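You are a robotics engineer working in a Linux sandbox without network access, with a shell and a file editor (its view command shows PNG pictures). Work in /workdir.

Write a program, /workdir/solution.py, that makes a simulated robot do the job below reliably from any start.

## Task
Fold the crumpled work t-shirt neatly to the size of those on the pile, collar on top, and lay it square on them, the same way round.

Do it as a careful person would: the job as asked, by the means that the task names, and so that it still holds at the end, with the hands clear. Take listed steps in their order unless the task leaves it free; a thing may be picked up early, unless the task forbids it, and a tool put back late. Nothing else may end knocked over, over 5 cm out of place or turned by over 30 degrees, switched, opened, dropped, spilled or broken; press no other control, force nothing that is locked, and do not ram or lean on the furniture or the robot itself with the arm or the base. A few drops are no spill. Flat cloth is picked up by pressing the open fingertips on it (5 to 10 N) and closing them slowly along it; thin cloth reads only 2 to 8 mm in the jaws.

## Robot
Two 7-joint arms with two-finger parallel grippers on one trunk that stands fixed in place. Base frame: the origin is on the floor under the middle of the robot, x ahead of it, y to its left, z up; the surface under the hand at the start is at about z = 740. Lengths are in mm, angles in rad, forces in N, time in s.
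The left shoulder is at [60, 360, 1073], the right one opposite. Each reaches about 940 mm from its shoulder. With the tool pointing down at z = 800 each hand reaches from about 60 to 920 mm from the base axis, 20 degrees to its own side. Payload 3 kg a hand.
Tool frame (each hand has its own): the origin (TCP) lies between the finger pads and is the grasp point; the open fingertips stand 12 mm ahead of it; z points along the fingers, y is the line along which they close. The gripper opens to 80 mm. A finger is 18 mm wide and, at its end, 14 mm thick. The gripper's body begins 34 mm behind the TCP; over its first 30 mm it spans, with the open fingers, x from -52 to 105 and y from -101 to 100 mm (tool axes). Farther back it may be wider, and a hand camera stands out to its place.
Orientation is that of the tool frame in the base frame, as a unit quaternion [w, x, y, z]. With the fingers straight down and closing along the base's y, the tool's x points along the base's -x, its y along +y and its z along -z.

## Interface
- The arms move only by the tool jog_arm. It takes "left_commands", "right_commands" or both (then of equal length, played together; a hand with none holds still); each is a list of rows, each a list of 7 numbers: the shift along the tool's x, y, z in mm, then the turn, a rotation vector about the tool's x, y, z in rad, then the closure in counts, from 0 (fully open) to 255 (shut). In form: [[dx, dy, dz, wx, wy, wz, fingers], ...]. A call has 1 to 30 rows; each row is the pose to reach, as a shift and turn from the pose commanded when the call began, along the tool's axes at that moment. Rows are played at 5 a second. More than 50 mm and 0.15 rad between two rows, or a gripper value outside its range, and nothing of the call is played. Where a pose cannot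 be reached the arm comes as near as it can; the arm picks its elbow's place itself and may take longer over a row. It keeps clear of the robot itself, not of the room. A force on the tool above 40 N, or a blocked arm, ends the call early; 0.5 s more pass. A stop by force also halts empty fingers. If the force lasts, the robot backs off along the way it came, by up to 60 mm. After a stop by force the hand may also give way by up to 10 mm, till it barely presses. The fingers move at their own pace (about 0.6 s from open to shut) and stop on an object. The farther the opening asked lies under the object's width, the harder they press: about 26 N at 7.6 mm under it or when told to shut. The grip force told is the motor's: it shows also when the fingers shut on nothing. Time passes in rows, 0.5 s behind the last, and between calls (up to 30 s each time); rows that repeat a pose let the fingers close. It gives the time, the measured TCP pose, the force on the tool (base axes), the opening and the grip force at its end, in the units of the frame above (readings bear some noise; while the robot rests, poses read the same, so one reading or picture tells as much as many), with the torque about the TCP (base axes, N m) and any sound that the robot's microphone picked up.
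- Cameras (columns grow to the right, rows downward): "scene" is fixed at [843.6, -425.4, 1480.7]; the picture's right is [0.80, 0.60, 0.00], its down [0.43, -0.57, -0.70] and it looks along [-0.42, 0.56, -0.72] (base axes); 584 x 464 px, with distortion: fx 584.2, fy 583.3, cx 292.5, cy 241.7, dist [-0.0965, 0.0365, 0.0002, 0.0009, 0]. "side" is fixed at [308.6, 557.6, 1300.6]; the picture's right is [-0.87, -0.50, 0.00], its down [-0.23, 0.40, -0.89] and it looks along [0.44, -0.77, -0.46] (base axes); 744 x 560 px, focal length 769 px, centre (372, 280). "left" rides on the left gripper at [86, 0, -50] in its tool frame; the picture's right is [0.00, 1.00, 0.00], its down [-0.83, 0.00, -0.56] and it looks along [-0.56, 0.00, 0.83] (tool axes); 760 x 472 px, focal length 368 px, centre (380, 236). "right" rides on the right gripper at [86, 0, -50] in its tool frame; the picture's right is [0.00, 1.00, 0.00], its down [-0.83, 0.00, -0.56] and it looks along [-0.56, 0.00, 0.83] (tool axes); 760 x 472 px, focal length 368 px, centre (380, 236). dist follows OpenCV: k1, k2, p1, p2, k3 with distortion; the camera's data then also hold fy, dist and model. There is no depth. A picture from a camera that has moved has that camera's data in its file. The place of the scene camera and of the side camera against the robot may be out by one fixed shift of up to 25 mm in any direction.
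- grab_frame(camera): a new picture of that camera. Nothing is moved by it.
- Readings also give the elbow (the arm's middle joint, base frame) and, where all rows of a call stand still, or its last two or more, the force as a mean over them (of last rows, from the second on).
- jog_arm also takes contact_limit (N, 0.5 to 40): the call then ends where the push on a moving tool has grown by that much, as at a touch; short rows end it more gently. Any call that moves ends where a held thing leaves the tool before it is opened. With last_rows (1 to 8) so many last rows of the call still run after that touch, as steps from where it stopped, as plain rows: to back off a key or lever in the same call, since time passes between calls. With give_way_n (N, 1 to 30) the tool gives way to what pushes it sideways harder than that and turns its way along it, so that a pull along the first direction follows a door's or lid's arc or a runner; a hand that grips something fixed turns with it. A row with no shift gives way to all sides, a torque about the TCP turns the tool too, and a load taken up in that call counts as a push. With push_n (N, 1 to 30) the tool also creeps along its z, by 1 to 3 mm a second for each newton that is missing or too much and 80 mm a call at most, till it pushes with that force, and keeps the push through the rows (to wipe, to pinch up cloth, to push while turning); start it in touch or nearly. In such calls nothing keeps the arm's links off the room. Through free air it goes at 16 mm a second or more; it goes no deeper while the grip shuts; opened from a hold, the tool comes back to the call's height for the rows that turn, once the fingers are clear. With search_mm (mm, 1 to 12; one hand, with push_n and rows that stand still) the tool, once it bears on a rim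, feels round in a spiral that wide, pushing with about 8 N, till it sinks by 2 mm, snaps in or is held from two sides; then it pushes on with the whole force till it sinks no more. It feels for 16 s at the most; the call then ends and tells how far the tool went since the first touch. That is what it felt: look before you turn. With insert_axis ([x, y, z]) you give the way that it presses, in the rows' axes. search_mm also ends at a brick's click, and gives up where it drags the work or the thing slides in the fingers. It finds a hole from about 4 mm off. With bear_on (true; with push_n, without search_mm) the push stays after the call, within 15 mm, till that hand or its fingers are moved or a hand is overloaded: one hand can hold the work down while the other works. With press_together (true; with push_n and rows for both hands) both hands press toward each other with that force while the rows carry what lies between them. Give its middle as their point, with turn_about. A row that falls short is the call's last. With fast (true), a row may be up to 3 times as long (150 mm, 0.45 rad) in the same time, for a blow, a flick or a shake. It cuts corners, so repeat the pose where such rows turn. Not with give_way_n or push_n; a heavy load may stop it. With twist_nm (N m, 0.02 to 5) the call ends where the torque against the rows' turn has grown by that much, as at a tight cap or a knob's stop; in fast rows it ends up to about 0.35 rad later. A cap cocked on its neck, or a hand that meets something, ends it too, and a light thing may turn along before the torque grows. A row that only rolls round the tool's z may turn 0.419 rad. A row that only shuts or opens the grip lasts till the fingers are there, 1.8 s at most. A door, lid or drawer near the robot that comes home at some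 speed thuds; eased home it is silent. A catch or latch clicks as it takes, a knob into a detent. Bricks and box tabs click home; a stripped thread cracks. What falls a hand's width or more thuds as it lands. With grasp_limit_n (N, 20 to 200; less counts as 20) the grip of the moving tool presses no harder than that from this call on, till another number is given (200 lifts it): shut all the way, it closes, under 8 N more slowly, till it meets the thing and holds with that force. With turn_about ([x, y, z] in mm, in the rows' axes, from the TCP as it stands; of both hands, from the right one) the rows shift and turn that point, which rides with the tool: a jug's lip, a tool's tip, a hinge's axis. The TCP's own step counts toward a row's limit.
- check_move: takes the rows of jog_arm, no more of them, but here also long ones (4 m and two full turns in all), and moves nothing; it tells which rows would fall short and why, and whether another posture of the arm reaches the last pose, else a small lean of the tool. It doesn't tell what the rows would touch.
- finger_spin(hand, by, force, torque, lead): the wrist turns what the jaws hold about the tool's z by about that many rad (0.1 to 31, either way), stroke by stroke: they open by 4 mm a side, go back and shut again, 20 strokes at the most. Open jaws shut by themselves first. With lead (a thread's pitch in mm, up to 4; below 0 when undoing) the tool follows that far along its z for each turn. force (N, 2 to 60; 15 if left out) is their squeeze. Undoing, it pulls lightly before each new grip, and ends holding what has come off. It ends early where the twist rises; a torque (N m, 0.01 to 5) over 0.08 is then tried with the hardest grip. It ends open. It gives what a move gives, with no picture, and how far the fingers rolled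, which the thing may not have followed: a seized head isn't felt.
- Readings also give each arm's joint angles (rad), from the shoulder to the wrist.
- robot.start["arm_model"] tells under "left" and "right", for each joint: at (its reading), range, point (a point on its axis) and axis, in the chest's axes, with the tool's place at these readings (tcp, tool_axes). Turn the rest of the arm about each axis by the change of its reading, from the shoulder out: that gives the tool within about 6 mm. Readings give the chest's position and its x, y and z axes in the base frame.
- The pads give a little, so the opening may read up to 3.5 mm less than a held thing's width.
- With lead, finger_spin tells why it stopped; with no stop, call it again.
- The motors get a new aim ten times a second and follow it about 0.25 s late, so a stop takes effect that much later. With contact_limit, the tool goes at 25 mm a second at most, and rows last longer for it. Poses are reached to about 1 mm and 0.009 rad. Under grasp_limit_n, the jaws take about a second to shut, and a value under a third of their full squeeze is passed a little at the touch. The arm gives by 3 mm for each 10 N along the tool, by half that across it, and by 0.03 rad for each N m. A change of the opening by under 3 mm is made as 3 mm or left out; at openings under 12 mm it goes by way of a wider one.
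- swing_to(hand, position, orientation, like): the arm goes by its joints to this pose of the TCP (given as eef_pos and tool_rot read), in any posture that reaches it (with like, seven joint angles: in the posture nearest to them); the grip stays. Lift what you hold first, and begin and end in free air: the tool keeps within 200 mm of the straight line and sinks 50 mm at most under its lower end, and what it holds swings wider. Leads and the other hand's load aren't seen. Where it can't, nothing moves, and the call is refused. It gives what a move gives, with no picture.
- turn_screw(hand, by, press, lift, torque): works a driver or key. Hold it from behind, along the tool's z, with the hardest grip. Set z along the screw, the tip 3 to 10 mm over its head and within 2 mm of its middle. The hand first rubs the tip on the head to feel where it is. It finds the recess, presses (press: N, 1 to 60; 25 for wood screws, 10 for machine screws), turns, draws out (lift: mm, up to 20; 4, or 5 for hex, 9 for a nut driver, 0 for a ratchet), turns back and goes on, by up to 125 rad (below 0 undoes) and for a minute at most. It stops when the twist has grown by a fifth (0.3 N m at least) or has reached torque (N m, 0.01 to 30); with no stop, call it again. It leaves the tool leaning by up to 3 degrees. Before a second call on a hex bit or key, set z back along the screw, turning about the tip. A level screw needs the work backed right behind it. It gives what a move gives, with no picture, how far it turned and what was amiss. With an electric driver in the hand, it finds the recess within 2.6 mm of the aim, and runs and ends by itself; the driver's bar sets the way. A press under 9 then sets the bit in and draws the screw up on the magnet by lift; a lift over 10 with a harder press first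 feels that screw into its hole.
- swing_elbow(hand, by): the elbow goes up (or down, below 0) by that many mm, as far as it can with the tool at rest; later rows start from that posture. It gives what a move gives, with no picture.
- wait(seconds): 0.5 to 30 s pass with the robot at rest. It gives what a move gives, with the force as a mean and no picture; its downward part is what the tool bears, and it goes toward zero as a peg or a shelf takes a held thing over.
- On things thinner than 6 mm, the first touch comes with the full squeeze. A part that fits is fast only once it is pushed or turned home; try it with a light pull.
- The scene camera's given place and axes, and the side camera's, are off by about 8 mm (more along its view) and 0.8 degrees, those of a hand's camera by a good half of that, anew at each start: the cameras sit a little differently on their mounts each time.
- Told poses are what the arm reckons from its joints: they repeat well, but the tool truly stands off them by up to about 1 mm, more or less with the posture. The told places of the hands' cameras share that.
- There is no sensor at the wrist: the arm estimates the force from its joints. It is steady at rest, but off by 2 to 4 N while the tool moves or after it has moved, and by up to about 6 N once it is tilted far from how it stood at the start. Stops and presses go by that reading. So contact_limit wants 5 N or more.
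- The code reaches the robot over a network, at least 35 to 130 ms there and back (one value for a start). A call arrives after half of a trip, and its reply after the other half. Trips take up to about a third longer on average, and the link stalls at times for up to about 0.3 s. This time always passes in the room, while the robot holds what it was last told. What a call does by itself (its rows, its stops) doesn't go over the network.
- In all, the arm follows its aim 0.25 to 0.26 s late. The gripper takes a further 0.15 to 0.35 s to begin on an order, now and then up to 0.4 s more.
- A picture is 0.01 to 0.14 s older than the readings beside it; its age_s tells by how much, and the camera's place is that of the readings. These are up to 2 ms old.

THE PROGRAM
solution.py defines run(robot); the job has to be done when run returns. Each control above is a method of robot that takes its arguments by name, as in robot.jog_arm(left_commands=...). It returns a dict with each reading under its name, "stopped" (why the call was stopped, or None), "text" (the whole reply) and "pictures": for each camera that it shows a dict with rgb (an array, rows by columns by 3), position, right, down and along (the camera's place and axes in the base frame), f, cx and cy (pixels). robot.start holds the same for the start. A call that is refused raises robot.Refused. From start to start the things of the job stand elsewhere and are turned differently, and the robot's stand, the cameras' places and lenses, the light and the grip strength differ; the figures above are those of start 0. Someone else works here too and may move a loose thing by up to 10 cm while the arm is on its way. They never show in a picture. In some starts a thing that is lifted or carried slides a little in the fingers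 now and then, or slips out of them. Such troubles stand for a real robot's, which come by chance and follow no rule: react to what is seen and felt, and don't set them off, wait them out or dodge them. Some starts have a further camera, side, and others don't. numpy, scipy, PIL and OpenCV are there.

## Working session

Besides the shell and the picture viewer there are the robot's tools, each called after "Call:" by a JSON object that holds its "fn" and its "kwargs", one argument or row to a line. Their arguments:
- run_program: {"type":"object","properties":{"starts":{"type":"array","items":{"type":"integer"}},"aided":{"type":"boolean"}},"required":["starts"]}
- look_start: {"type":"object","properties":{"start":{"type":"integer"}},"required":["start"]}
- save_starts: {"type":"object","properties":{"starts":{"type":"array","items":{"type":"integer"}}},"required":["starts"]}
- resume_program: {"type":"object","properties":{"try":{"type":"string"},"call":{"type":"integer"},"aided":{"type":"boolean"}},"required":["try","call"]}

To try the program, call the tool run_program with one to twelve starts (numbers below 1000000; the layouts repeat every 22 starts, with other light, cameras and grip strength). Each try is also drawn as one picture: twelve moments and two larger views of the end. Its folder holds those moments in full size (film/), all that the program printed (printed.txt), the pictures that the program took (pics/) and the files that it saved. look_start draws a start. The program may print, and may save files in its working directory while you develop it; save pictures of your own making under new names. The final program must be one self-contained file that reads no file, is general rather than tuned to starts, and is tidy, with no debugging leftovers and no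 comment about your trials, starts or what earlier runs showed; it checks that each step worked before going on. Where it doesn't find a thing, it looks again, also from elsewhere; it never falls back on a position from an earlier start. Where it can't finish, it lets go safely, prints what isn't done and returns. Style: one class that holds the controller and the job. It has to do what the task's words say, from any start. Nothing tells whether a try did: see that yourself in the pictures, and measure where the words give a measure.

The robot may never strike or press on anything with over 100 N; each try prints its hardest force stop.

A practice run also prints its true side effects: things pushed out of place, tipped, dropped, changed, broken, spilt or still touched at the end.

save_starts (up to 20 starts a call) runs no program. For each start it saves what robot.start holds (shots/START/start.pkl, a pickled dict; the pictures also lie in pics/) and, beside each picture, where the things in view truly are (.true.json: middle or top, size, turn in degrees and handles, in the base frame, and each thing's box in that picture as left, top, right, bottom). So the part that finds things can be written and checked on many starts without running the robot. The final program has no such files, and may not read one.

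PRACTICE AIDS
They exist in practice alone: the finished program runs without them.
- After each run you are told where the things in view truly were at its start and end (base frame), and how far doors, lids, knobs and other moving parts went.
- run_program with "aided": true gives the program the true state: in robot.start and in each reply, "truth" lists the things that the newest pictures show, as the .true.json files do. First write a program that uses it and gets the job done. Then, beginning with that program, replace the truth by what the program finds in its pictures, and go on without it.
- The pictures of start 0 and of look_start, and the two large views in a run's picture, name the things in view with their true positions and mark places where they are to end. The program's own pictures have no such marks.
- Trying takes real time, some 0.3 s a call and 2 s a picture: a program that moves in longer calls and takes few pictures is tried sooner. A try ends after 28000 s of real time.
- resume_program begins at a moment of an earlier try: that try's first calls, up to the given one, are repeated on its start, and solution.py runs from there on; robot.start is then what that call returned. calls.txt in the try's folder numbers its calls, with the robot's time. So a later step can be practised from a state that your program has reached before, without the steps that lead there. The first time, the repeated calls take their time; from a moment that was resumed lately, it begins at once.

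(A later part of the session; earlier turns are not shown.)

View /workdir/tmp/m_scene.png

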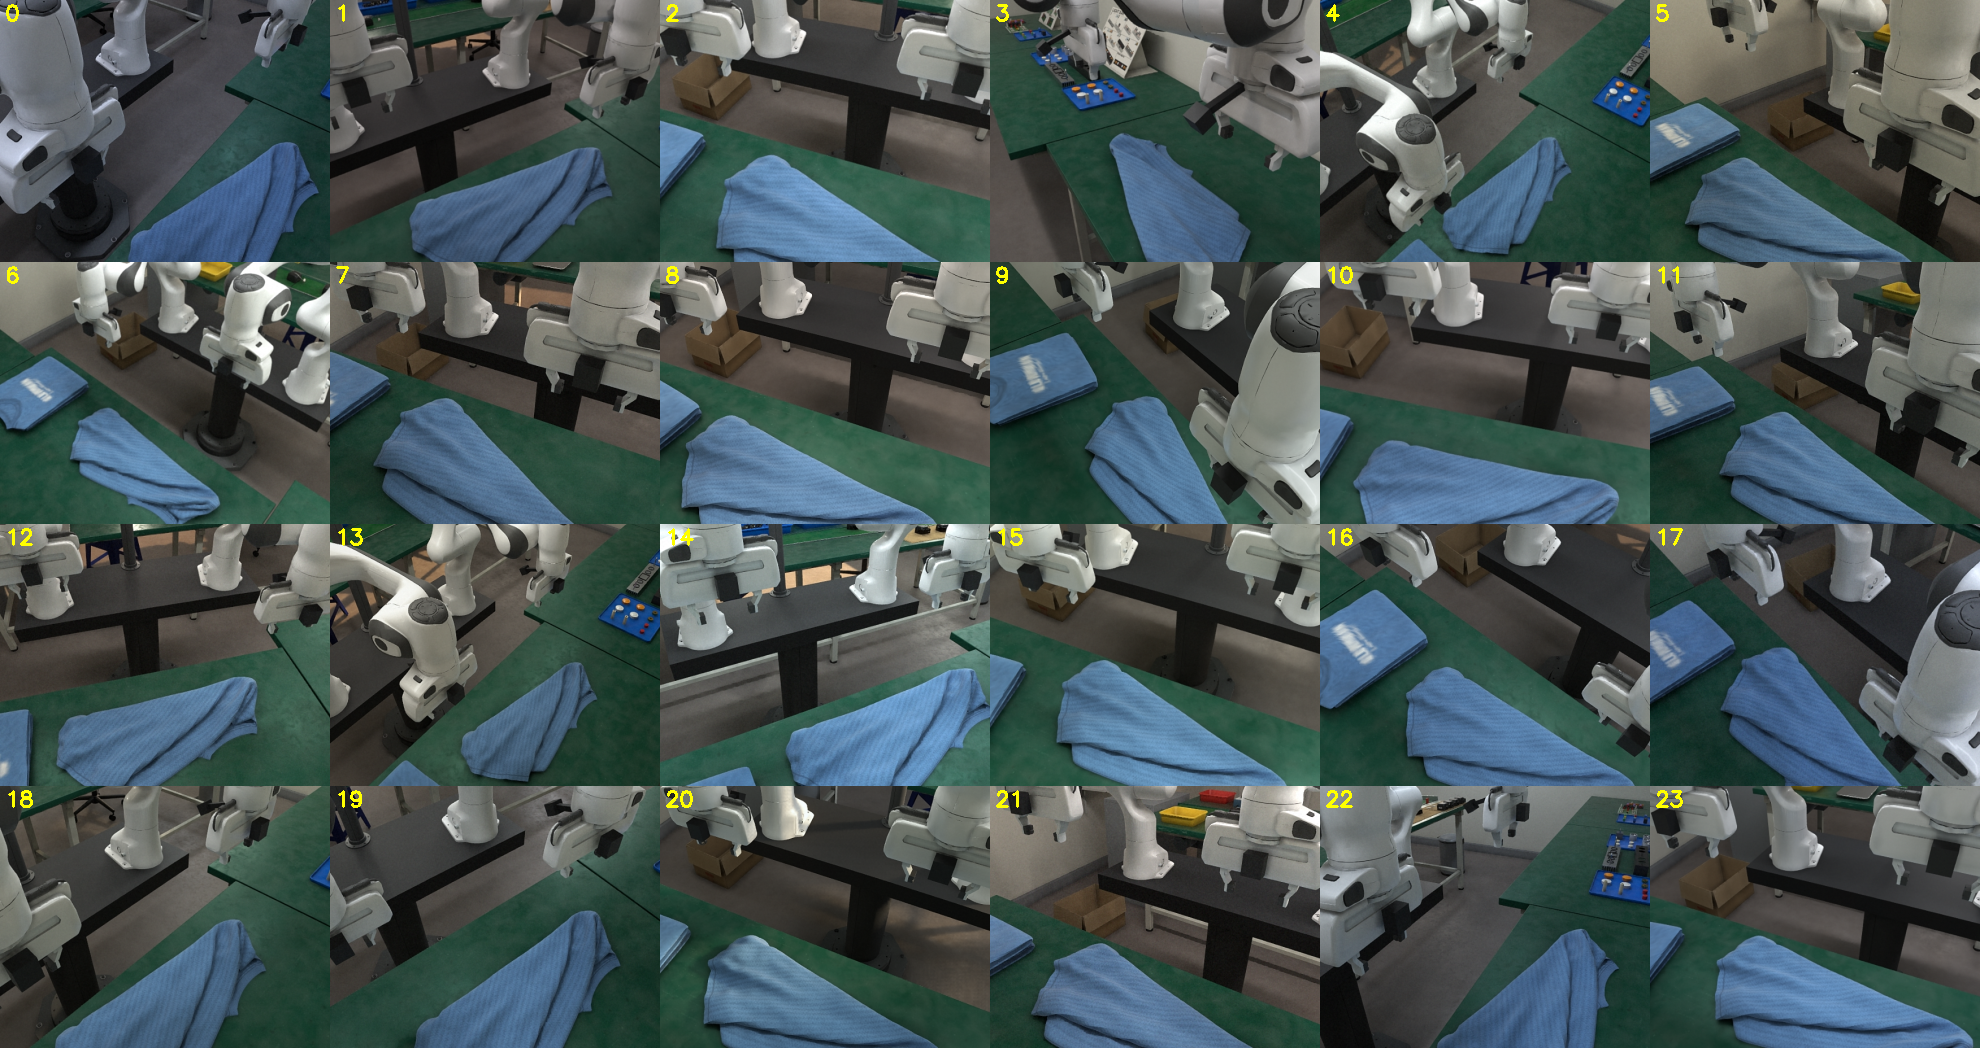

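View /workdir/tmp/m_side.png

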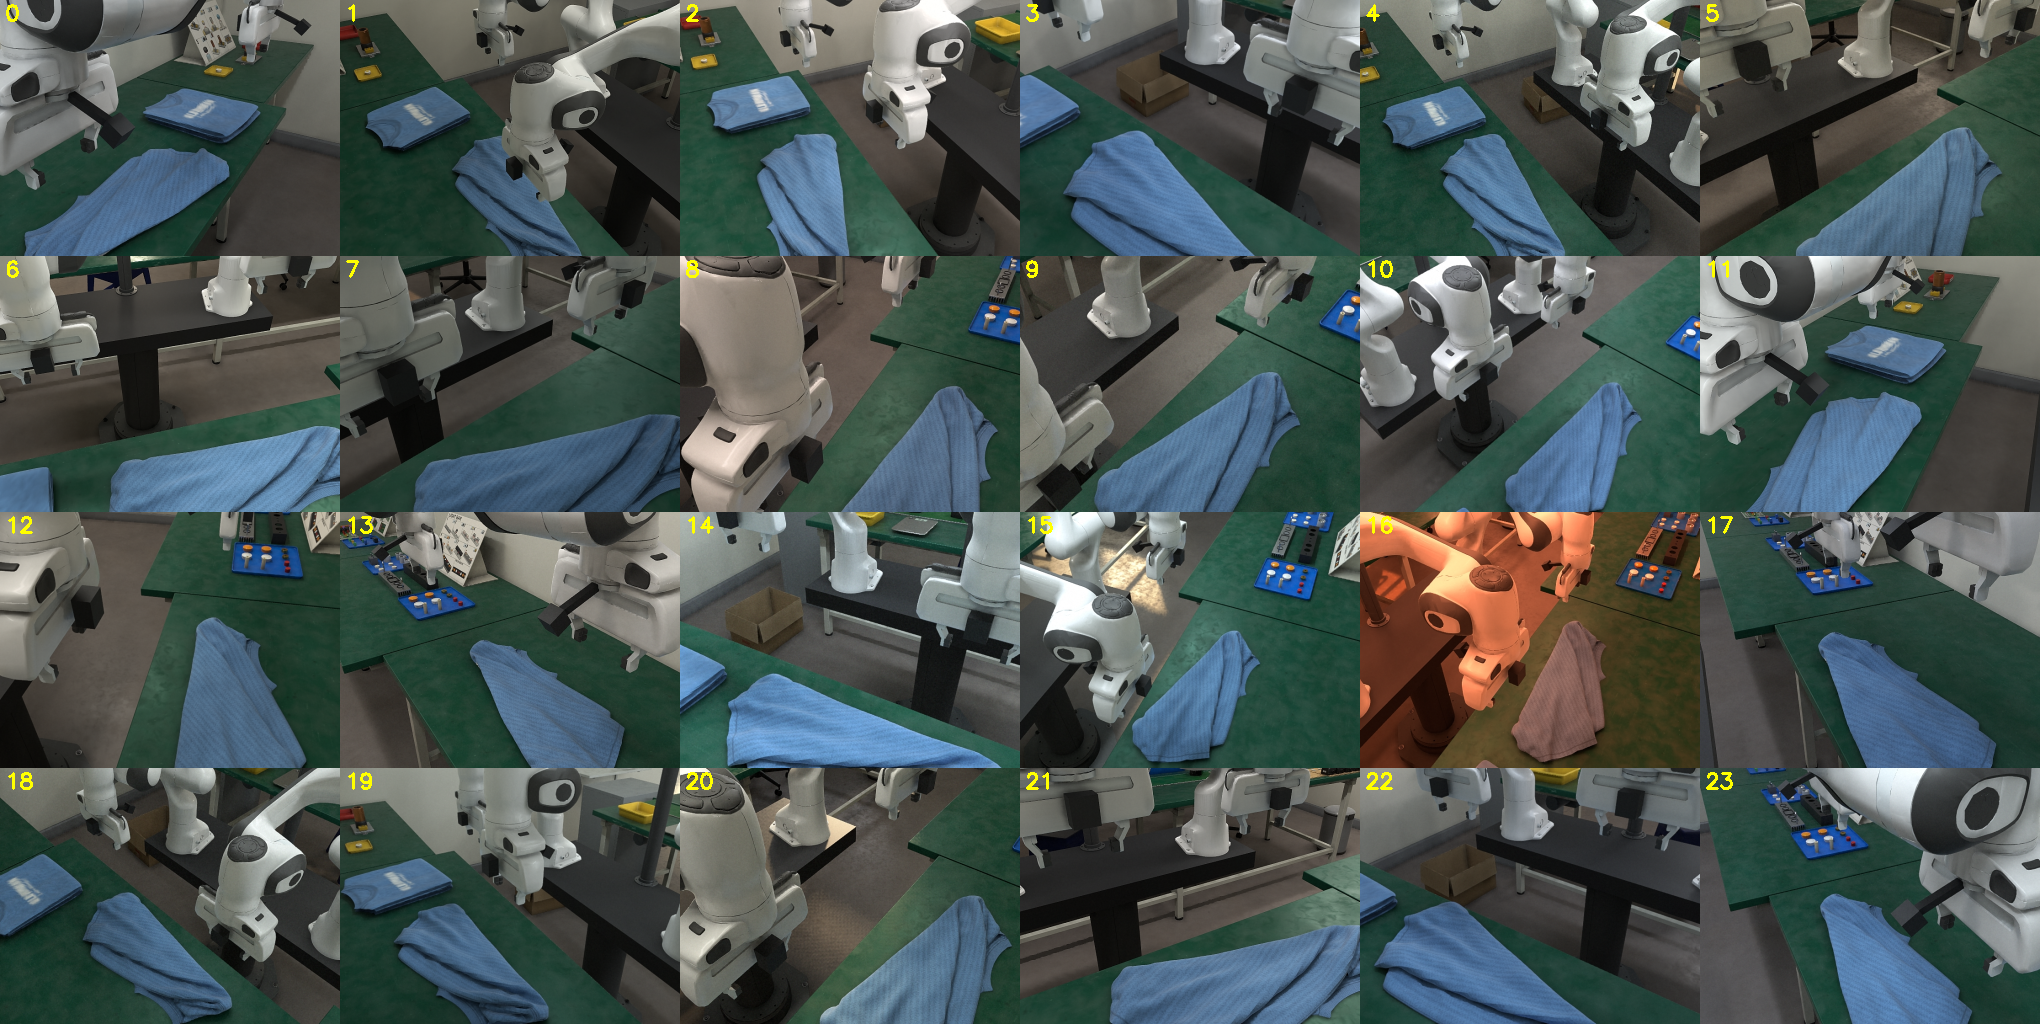

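```bash
cd /workdir; cat > /tmp/m.py <<'E'
import cv2,numpy as np,os
ids=sorted(int(x) for x in os.listdir('shots'))
ims=[]
for i in ids:
  for cam in ('right','left'):
        im=cv2.resize(cv2.imread(f'shots/{i}/pics/000_{cam}.png'),(250,155),interpolation=cv2.INTER_AREA)
        cv2.putText(im,str(i),(5,20),0,0.7,(0,255,255),2)
        ims.append(im)
cv2.imwrite(f'tmp/m_hand.png',np.vstack([np.hstack(ims[r*8:r*8+8]) for r in range(7)]))
E
python3 /tmp/m.py
```

```text
(no output)
```

View /workdir/tmp/m_hand.png

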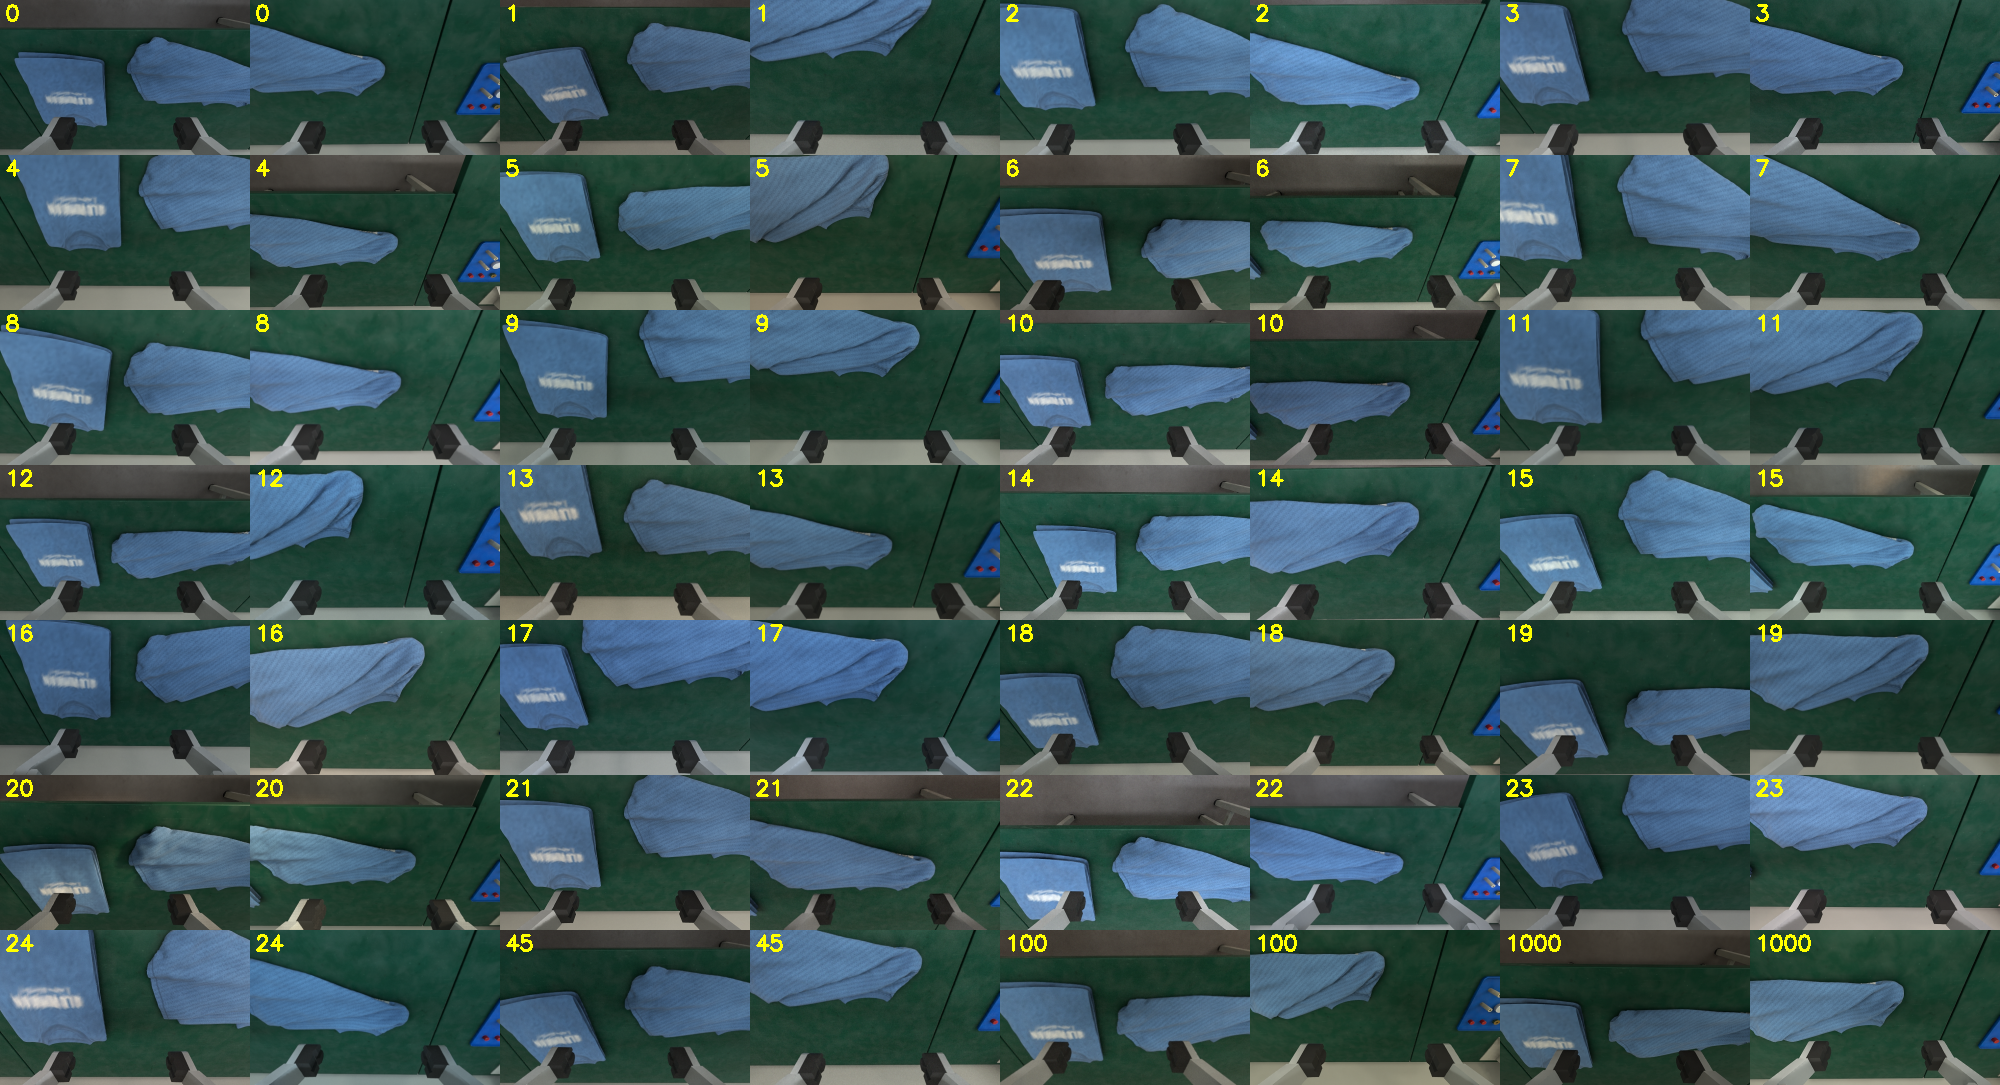

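```bash
mkdir -p /workdir/dev; cd /workdir; cat > dev/ortho.py <<'E'
import cv2,numpy as np,json,pickle
X0,X1,Y0,Y1=200,1350,-900,900
def load(png):
    c=json.load(open(png[:-4]+'.json')); c={k:(np.array(v) if isinstance(v,list) else v) for k,v in c.items()}
    c['rgb']=cv2.imread(png)[:,:,::-1]; return c
def project(c,P):
    d=P-c['position']; z=d@c['along']; x=d@c['right']/z; y=d@c['down']/z
    ok=z>10
    if 'dist' in c:
        k1,k2,p1,p2,k3=c['dist']; r=x*x+y*y; s=1+k1*r+k2*r*r+k3*r**3
        ok&=r<1
        x,y=x*s+2*p1*x*y+p2*(r+2*x*x),y*s+p1*(r+2*y*y)+2*p2*x*y
    return np.where(ok,c['f']*x+c['cx'],-99),np.where(ok,c.get('fy',c['f'])*y+c['cy'],-99)
def ortho(c,z=742,res=2,box=(X0,X1,Y0,Y1)):
    xs=np.arange(box[1],box[0],-res); ys=np.arange(box[3],box[2],-res)
    P=np.stack(list(np.meshgrid(xs,ys,indexing='ij'))+[np.full((len(xs),len(ys)),z)],-1).astype(float)
    u,v=project(c,P)
    return cv2.remap(np.ascontiguousarray(c['rgb']),(u-.5).astype('f4'),(v-.5).astype('f4'),cv2.INTER_LINEAR)
def grid(im,res=2,box=(X0,X1,Y0,Y1),step=100):
    im=im.copy(); o=im.copy()
    for x in range(int(np.ceil(box[0]/step))*step,int(box[1]),step):
        r=int((box[1]-x)/res); cv2.line(o,(0,r),(im.shape[1],r),(255,255,0),1); cv2.putText(im,str(x),(2,r-2),0,.35,(255,255,0))
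    for y in range(int(np.ceil(box[2]/step))*step,int(box[3]),step):
        r=int((box[3]-y)/res); cv2.line(o,(r,0),(r,im.shape[0]),(255,255,0),1); cv2.putText(im,str(y),(r+2,10),0,.35,(255,255,0))
    return cv2.addWeighted(im,.8,o,.2,0)
E
cat > /tmp/m.py <<'E'
import sys; sys.path.insert(0,'dev')
from ortho import *
ims=[]
for i in [0,6,9,10,11,14,17,18,7]:
    a=[ortho(load(f'shots/{i}/pics/000_{c}.png'),res=3) for c in ('left','right','scene','side')]
    im=a[3]
    for k in (2,0,1):
        m=a[k].sum(2)>0
        if k==1: m[:,:280]=False
        im[m]=a[k][m]
    im=grid(im,3); cv2.putText(im,str(i),(30,40),0,1,(255,255,255),2); ims.append(im)
cv2.imwrite('tmp/o.png',np.vstack([np.hstack(ims[r*3:r*3+3]) for r in range(3)])[:,:,::-1])
E
python3 /tmp/m.py
```

```text
(no output)
```

View /workdir/tmp/o.png

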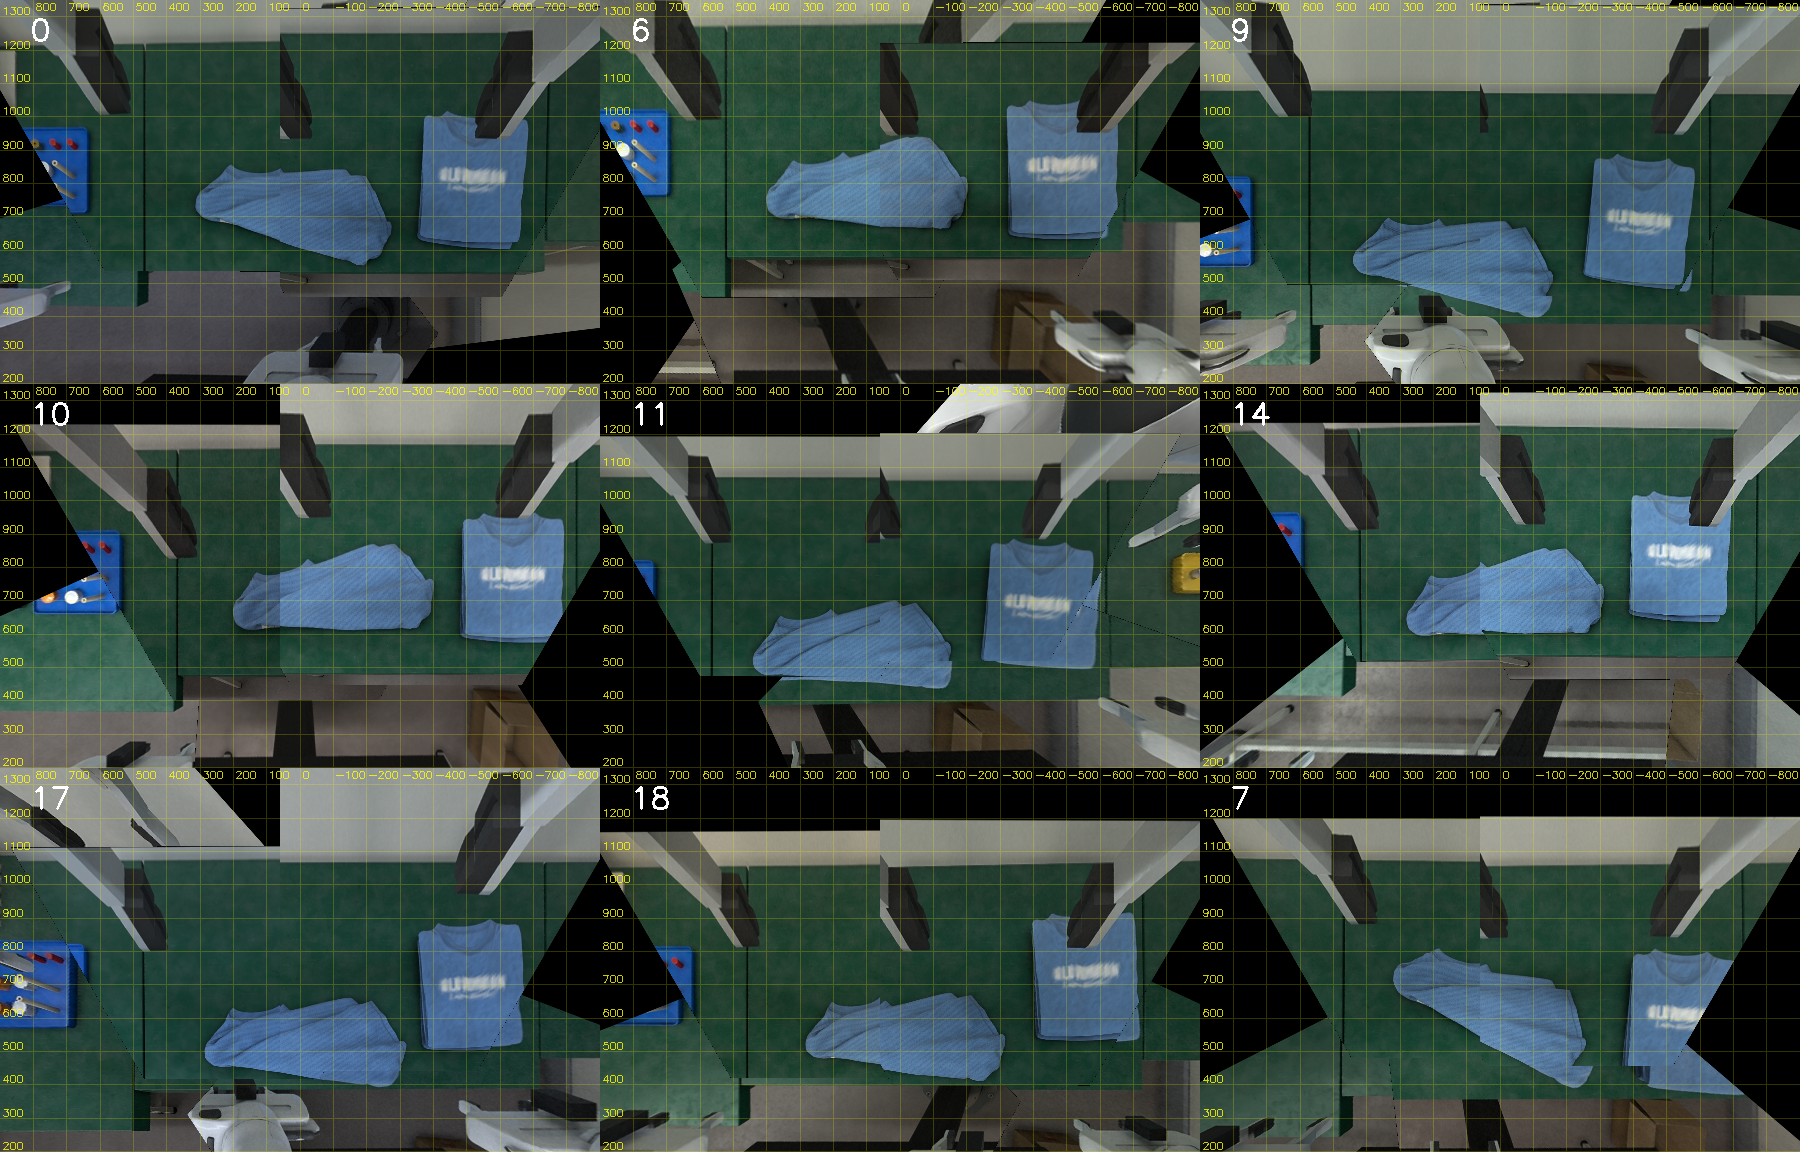

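```bash
cd /workdir; cat > dev/kin.py <<'E'
import numpy as np,pickle
from scipy.spatial.transform import Rotation as Rot
def rod(a,t):
    K=np.array([[0,-a[2],a[1]],[a[2],0,-a[0]],[-a[1],a[0],0]])
    return np.eye(3)+np.sin(t)*K+(1-np.cos(t))*K@K
class Arm:
    def __init__(s,start,hand):
        m=start['arm_model'][hand]; s.at=np.array(m['at']); s.rng=np.array(m['range'])
        s.pt=np.array(m['point'])+start['chest position']; s.ax=np.array(m['axis']); s.ax/=np.linalg.norm(s.ax,axis=1)[:,None]
        s.tcp=np.array(m['tcp'])+start['chest position']; s.R=np.array(m['tool_axes']).T
    def fk(s,q):
        R=np.eye(3);t=np.zeros(3);P=[];A=[]
        for i in range(7):
            P.append(R@s.pt[i]+t);A.append(R@s.ax[i])
            r=rod(s.ax[i],q[i]-s.at[i]); t=t+R@(s.pt[i]-r@s.pt[i]); R=R@r
        return R@s.tcp+t,R@s.R,np.array(P),np.array(A)
    def ik(s,p,R,q=None,n=150):
        q=s.at.copy() if q is None else q.copy()
        for _ in range(n):
            t,r,P,A=s.fk(q)
            e=np.r_[(p-t)/300,Rot.from_matrix(R@r.T).as_rotvec()]
            if np.abs(e).max()<1e-3: break
            J=np.vstack([np.cross(A,t-P).T/300,A.T])
            d=J.T@np.linalg.solve(J@J.T+0.003*np.eye(6),e)
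            d*=min(1,.3/np.abs(d).max())
            q=np.clip(q+d,s.rng[:,0],s.rng[:,1])
        return q,np.abs(e).max()*300
DOWN=np.diag([-1.,1,-1])
def tool(yaw=0,tilt=0,az=0):
    a=np.radians(az)
    return rod(np.array([np.sin(a),-np.cos(a),0]),np.radians(tilt))@rod(np.array([0,0,1.]),np.radians(yaw))@DOWN
E
cat > /tmp/m.py <<'E'
import sys; sys.path.insert(0,'dev')
from kin import *
st=pickle.load(open('shots/0/start.pkl','rb'))
a=Arm(st,'right')
print('max radius from shoulder, straight ahead; rows z, cols tilt')
tl=(0,15,30,45,60,75,90,110,130)
print('    ',tl)
for z in (752,800,900,1000,1100,1200,1300,1400,1500,1600):
    out=[]
    for t in tl:
        best=0;q=None
        for r in range(300,960,10):
            q2,e=a.ik(np.array([60+r,-360,z]),tool(0,t),q,60)
            if e<1: best=r;q=q2
            elif best: break
        out.append(best)
    print(z,out)
E
python3 /tmp/m.py
```

```text
max radius from shoulder, straight ahead; rows z, cols tilt
     (0, 15, 30, 45, 60, 75, 90, 110, 130)
752 [790, 840, 870, 880, 870, 0, 0, 0, 0]
800 [800, 850, 880, 900, 900, 870, 0, 0, 0]
900 [800, 850, 890, 920, 920, 910, 0, 0, 0]
1000 [790, 850, 890, 920, 940, 930, 910, 0, 0]
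1100 [770, 830, 880, 920, 940, 940, 920, 0, 0]
1200 [720, 790, 850, 890, 920, 930, 920, 890, 0]
1300 [660, 730, 800, 850, 890, 910, 400, 890, 0]
1400 [570, 650, 730, 800, 850, 870, 880, 860, 820]
1500 [430, 530, 630, 710, 780, 820, 840, 380, 810]
1600 [0, 0, 460, 590, 680, 740, 770, 780, 760]
```

```bash
cd /workdir; cat > dev/base.py <<'E'
import time, json, pickle
import numpy as np, cv2
from scipy.spatial.transform import Rotation, Slerp
DOWN=np.diag([-1.,1,-1])
HANDS=('left','right')
def rz(d): return Rotation.from_euler('z',d,degrees=True).as_matrix()
def tool(yaw=0,tilt=0,az=0):
    a=np.radians(az)
    return Rotation.from_rotvec(np.array([np.sin(a),-np.cos(a),0])*np.radians(tilt)).as_matrix()@rz(yaw)@DOWN
class B:
    def __init__(s,robot):
        s.robot=robot; s.r=robot.start; s.t0=time.time(); s.n=0
        s.grip={h:(255 if s.r[h+'_grip_width']<15 else int(round(255*(1-s.r[h+'_grip_width']/80)))) for h in HANDS}
    def pos(s,h): return np.array(s.r[h+'_eef_pos'],float)
    def rot(s,h):
        w,x,y,z=s.r[h+'_tool_rot']; return Rotation.from_quat([x,y,z,w]).as_matrix()
    def show(s,tag=''):
        r=s.r
        print(f"[{r['clock']:.1f} real {time.time()-s.t0:.0f}] {tag} stop={r['stopped']}",*[f"{h[0]}:{r[h+'_eef_pos']} F{r[h+'_ft_force']} w{r[h+'_grip_width']}" for h in HANDS],flush=True)
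    def play(s,tracks,tag='',**kw):
        n=len(next(iter(tracks.values())))
        for k in range(0,n,30):
            cmd={}
            for h,tr in tracks.items():
                p0,R0=s.pos(h),s.rot(h)
                cmd[h+'_commands']=[[*map(float,R0.T@(p-p0)),*map(float,Rotation.from_matrix(R0.T@R).as_rotvec()),int(g)] for p,R,g in tr[k:k+30]]
                s.grip[h]=tr[k:k+30][-1][2]
            s.r=s.robot.jog_arm(**cmd,**kw)
            s.show(tag)
            if s.r['stopped']: print(s.r['text']); break
        return s.r
    def move(s,left=None,right=None,step=45,turn=.13,tag='',**kw):
        """waypoints: (pos, R or None, grip or None)"""
        goals={h:(w if isinstance(w,list) else [w]) for h,w in (('left',left),('right',right)) if w is not None}
        cur={h:(s.pos(h),s.rot(h),s.grip[h]) for h in goals}
        tracks={h:[] for h in goals}
        for i in range(len(next(iter(goals.values())))):
            nxt={}
            n=1
            for h in goals:
                w=list(goals[h][i])+[None,None]
                nxt[h]=(cur[h][0] if w[0] is None else np.array(w[0],float),cur[h][1] if w[1] is None else w[1],cur[h][2] if w[2] is None else w[2])
                n=max(n,int(np.ceil(np.linalg.norm(nxt[h][0]-cur[h][0])/step)),int(np.ceil(Rotation.from_matrix(cur[h][1].T@nxt[h][1]).magnitude()/turn)))
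            for h in goals:
                a,b=cur[h],nxt[h]; rv=Rotation.from_matrix(a[1].T@b[1]).as_rotvec()
                for k in range(1,n+1):
                    t=k/n
                    tracks[h].append((a[0]+t*(b[0]-a[0]),a[1]@Rotation.from_rotvec(t*rv).as_matrix(),round(a[2]+t*(b[2]-a[2]))))
            cur=nxt
        return s.play(tracks,tag,**kw)
    def hold(s,grips,tag='',**kw):
        cmd={h+'_commands':[[0,0,0,0,0,0,int(g)] for g in gs] for h,gs in grips.items()}
        for h,gs in grips.items(): s.grip[h]=int(gs[-1])
        s.r=s.robot.jog_arm(**cmd,**kw); s.show(tag); return s.r
    def pic(s,*cams):
        out=[]
        for c in cams:
            t=time.time(); r=s.robot.grab_frame(camera=c); out.append(r['pictures'][c])
        return out
    def truth(s):
        for t in s.r.get('truth',[]): print('   ',t)
E
cat > dev/mk.sh <<'E'
#!/bin/bash
cat /workdir/dev/base.py "$1" > /workdir/solution.py
E
chmod +x dev/mk.sh
cat > dev/e1.py <<'E'
def run(robot):
    b=B(robot)
    b.move(left=([480,200,1300],tool(0,-10)),right=([480,-300,1300],tool(0,-10)),tag='up')
    print(list(b.r),list(b.r['pictures']))
    b.pic('left','right'); b.show('pics')
    b.move(left=([700,130,900],tool(0,-10)),tag='near')
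    b.pic('left')
    b.move(left=([700,130,900],tool(-90,0)),tag='near')
    b.pic('left')
    b.move(left=([600,-120,900],tool(0,0)),right=([480,-500,1300],),tag='near')
    b.pic('left')
    b.move(left=([600,200,900],tool(0,0)),tag='near')
    b.pic('left')
    b.show('end')
E
dev/mk.sh dev/e1.py
```

```text
(no output)
```

Call:
{"fn": "run_program", "kwargs": {
  "starts": [1],
  "aided": true
}}

```text
start 1: the program ran to its end; ended at 14 s after 11 calls; force stops 0; side effects: none; picture: runs/003_start1/film.png
truly, at the start (base frame, mm): blue work t-shirt middle [597.0, -1.0, 752.0], its own corners (two of the hem, then the upper outer ends) [[538.0, -256.0, 741.0], [691.0, -136.0, 742.0], [669.0, 151.0, 744.0], [567.0, -210.0, 741.0]], the middle of its top edge [706.0, 130.0, 742.0], 33% lying open
truly, at the end (base frame, mm): blue work t-shirt middle [597.0, -1.0, 752.0], its own corners (two of the hem, then the upper outer ends) [[538.0, -256.0, 741.0], [691.0, -136.0, 742.0], [669.0, 151.0, 744.0], [567.0, -210.0, 741.0]], the middle of its top edge [706.0, 130.0, 742.0], 33% lying open
[2.2 real 1] up stop=None l:[480.0, 200.4, 1299.3] F[1.2, -0.3, -1.3] w80.0 r:[480.2, -299.8, 1299.8] F[-0.8, -0.3, -0.4] w80.0
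['stopped', 'text', 'clock', 'left_eef_pos', 'left_tool_rot', 'left_ft_force', 'left_wrist_torque', 'left_grip_width', 'left_grasp_force', 'left_joint angles', 'left_elbow', 'right_eef_pos', 'right_tool_rot', 'right_ft_force', 'right_wrist_torque', 'right_grip_width', 'right_grasp_force', 'right_joint angles', 'right_elbow', "left joints allow a turn about the tool's z of", "right joints allow a turn about the tool's z of", 'chest position', 'chest axes', 'truth', 'pictures'] []
[2.2 real 3] pics stop=None l:[480.0, 200.4, 1299.3] F[1.2, -0.3, -1.3] w80.0 r:[480.2, -299.8, 1299.8] F[-0.8, -0.3, -0.4] w80.0
[5.2 real 4] near stop=None l:[698.7, 128.2, 899.3] F[0.3, -0.3, -0.9] w80.0 r:[479.8, -300.1, 1300.0] F[-0.1, -0.2, 0.4] w80.0
[8.5 real 6] near stop=None l:[700.0, 130.8, 901.3] F[0.3, 0.6, -0.9] w80.0 r:[479.8, -300.0, 1300.0] F[0.7, 0.6, 1.1] w80.0
[11.7 real 8] near stop=None l:[600.7, -119.8, 900.2] F[-0.2, 0.3, -1.4] w80.0 r:[480.0, -499.4, 1299.7] F[-0.1, 0.5, 0.5] w80.0
[13.9 real 10] near stop=None l:[600.0, 199.5, 900.5] F[-0.2, -0.1, -2.2] w80.0 r:[480.4, -499.9, 1299.2] F[-0.8, 0.0, 0.4] w80.0
[13.9 real 10] end stop=None l:[600.0, 199.5, 900.5] F[-0.2, -0.1, -2.2] w80.0 r:[480.4, -499.9, 1299.2] F[-0.8, 0.0, 0.4] w80.0
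```

```bash
cd /workdir; ls -R runs/003_start1; cat runs/003_start1/calls.txt; cat > dev/mont.py <<'E'
import sys,cv2,numpy as np
def mont(files,cols,w,out='/workdir/tmp/v.png'):
    ims=[]
    for f in files:
        im=cv2.imread(f) if isinstance(f,str) else f
        im=cv2.resize(im,(w,int(im.shape[0]*w/im.shape[1])),interpolation=cv2.INTER_AREA)
        if isinstance(f,str): cv2.putText(im,f.split('/')[-1][:-4],(5,15),0,.5,(0,255,255),1)
        ims.append(im)
    h=max(i.shape[0] for i in ims)
    ims=[np.pad(i,((0,h-i.shape[0]),(0,0),(0,0))) for i in ims]
    while len(ims)%cols: ims.append(ims[0]*0)
    cv2.imwrite(out,np.vstack([np.hstack(ims[r:r+cols]) for r in range(0,len(ims),cols)]))
if __name__=='__main__': mont(sys.argv[3:],int(sys.argv[1]),int(sys.argv[2]))
E
python3 dev/mont.py 2 760 $(ls runs/003_start1/pics/*.png | grep -v 000_)
```

```text
runs/003_start1:
calls.txt
film
film.png
pics
printed.txt
solution.py

runs/003_start1/film:
00_0s.png
01_0s.png
02_5s.png
03_5s.png
04_5s.png
05_5s.png
06_12s.png
07_12s.png
08_12s.png
09_12s.png
10_14s.png
11_14s.png

runs/003_start1/pics:
000_left.json
000_left.png
000_right.json
000_right.png
000_scene.json
000_scene.png
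000_side.json
000_side.png
002_left.json
002_left.png
003_right.json
003_right.png
006_left.json
006_left.png
008_left.json
008_left.png
011_left.json
011_left.png
013_left.json
013_left.png
1 2.2 s jog_arm
2 2.2 s grab_frame
3 2.3 s grab_frame
4 5.2 s jog_arm
5 5.3 s grab_frame
6 8.5 s jog_arm
7 8.5 s grab_frame
8 11.7 s jog_arm
9 11.8 s grab_frame
10 13.9 s jog_arm
11 14.0 s grab_frame
```

View /workdir/tmp/v.png

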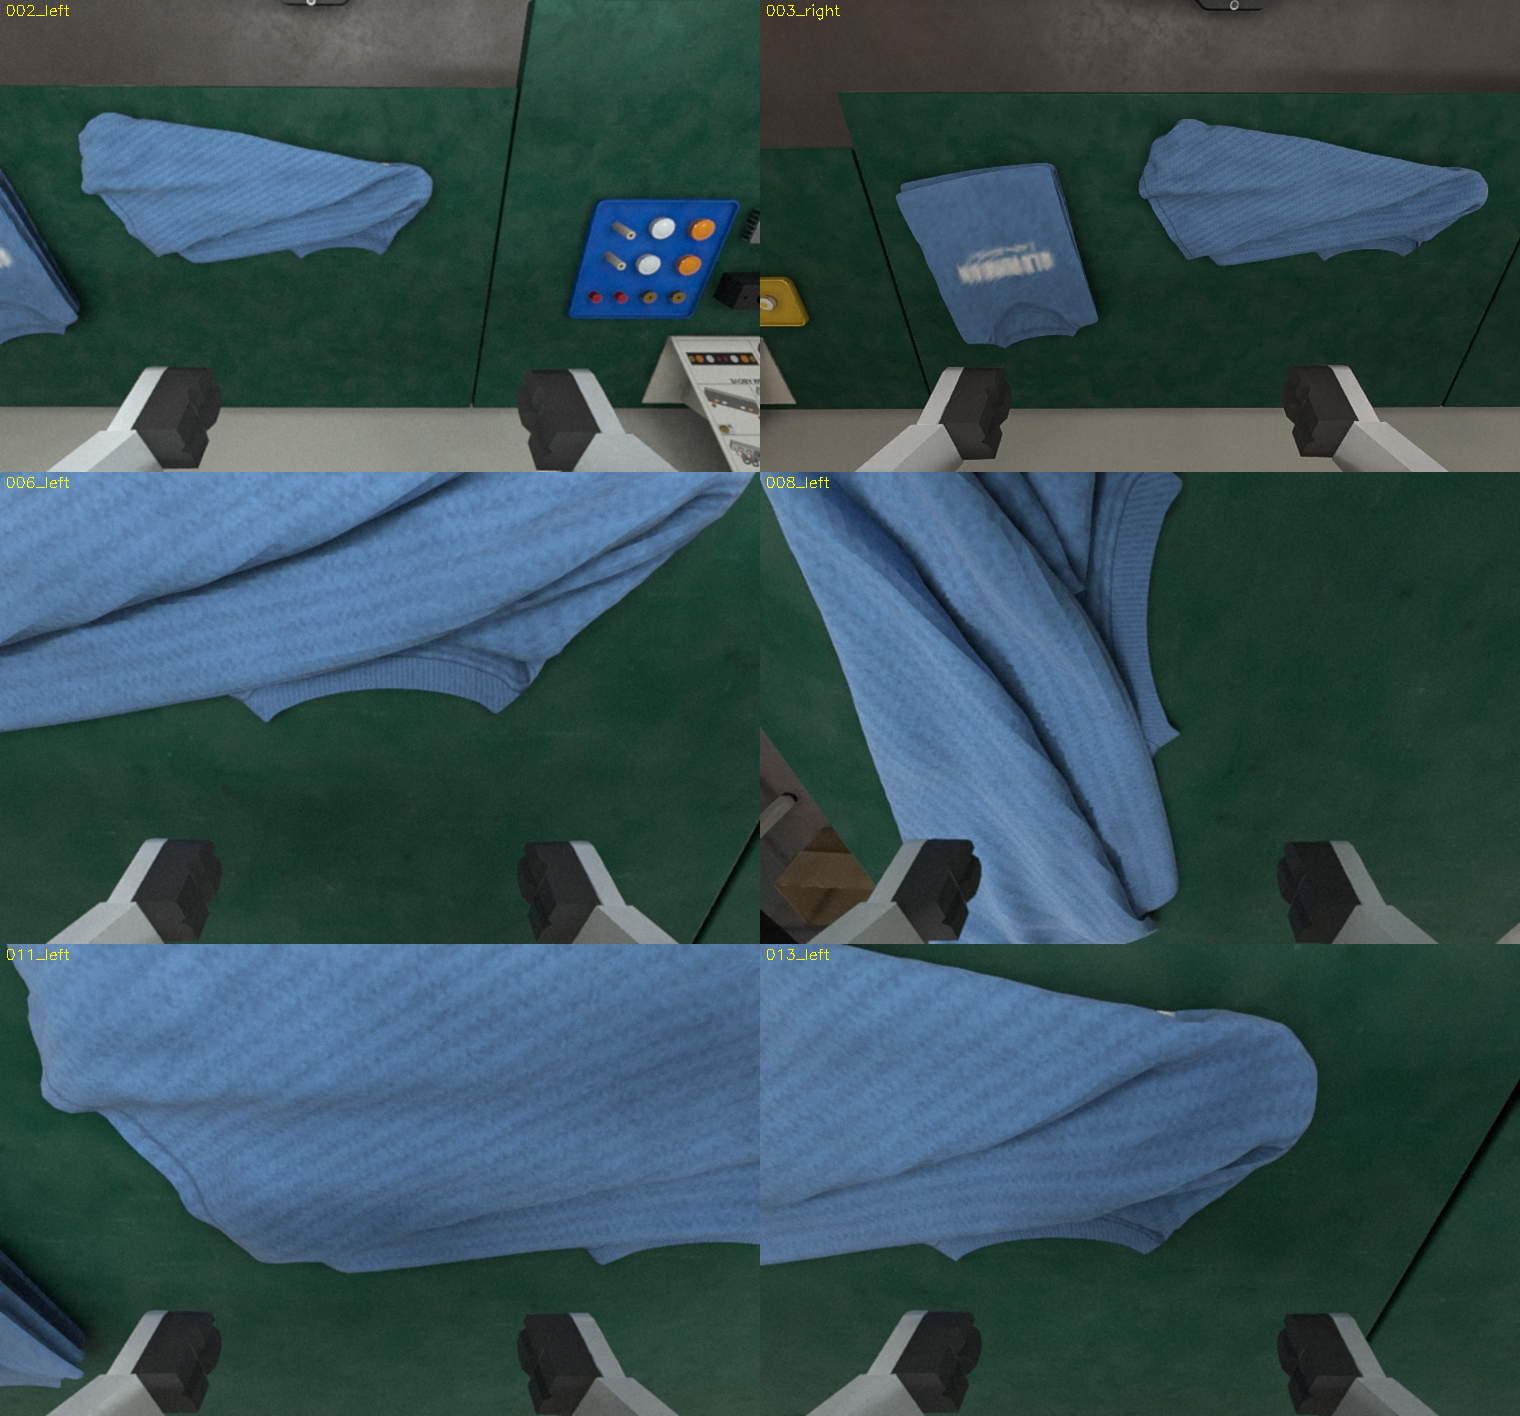

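```bash
cd /workdir; cat > dev/ov.py <<'E'
import sys; sys.path.insert(0,'/workdir/dev')
from ortho import *
from mont import mont
# usage: ov.py cols res x0 x1 y0 y1 z files...
cols=int(sys.argv[1]);res=float(sys.argv[2]);box=tuple(map(float,sys.argv[3:7]));z=float(sys.argv[7])
ims=[]
for f in sys.argv[8:]:
    im=grid(ortho(load(f),z,res,box),res,box,50 if res<1 else 100)[:,:,::-1].copy()
    cv2.putText(im,f.split('/')[-1][:-4],(40,28),0,.5,(255,255,255),1); ims.append(im)
mont(ims,cols,ims[0].shape[1])
E
python3 dev/ov.py 2 0.6 550 800 -50 350 742 runs/003_start1/pics/00[268]_left.png runs/003_start1/pics/003_right.png
```

```text
(no output)
```

View /workdir/tmp/v.png

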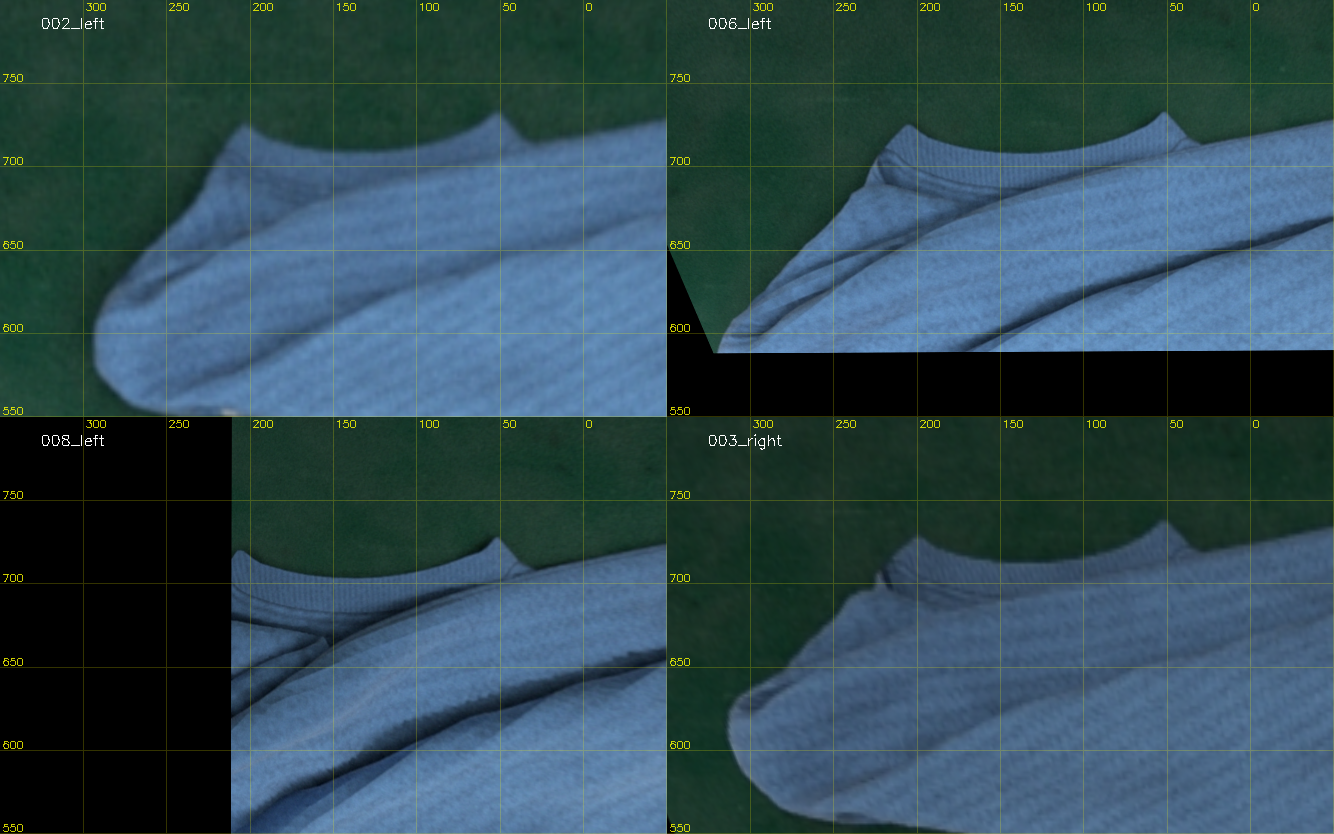

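```bash
cd /workdir; cat >> dev/base.py <<'E'
    def pinch(s,goals,opening=40,push=7,z=742,n=8):
        """goals: hand -> (xy, R)"""
        g=int(255*(1-opening/80))
        def at(xy,R,h): return np.array([xy[0],xy[1],z+h])-12*R[:,2]
        s.move(**{h:[(at(xy,R,60),R,g)] for h,(xy,R) in goals.items()},tag='above')
        s.move(**{h:[(at(xy,R,5),R,g),(at(xy,R,5),R,g)] for h,(xy,R) in goals.items()},step=20,tag='near')
        s.hold({h:[g]*5 for h in goals},push_n=push,tag='press')
        s.hold({h:list(np.linspace(g,255,n))+[255]*3 for h in goals},push_n=push,tag='close')
E
cat > dev/e2.py <<'E'
def run(robot):
    b=B(robot)
    b.move(left=([700,200,900],tool(-90)),right=([480,-400,1100],tool(0)),tag='up')
    b.pinch({'left':((708,200),tool(-90))})
    print(b.r['text'])
    b.pic('left')
    b.move(left=([708,200,830],),step=20,tag='lift')
    b.pic('left','scene')
    b.move(left=([650,150,1100],),step=40,tag='lift')
    b.pic('scene','side')
    b.move(left=([550,150,1400],),step=40,tag='lift')
    b.pic('scene','side')
    b.move(right=([450,-450,1150],tool(90,55,90)),tag='look')
    b.pic('right')
    b.truth()
    b.show('end')
E
dev/mk.sh dev/e2.py
```

```text
(no output)
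```

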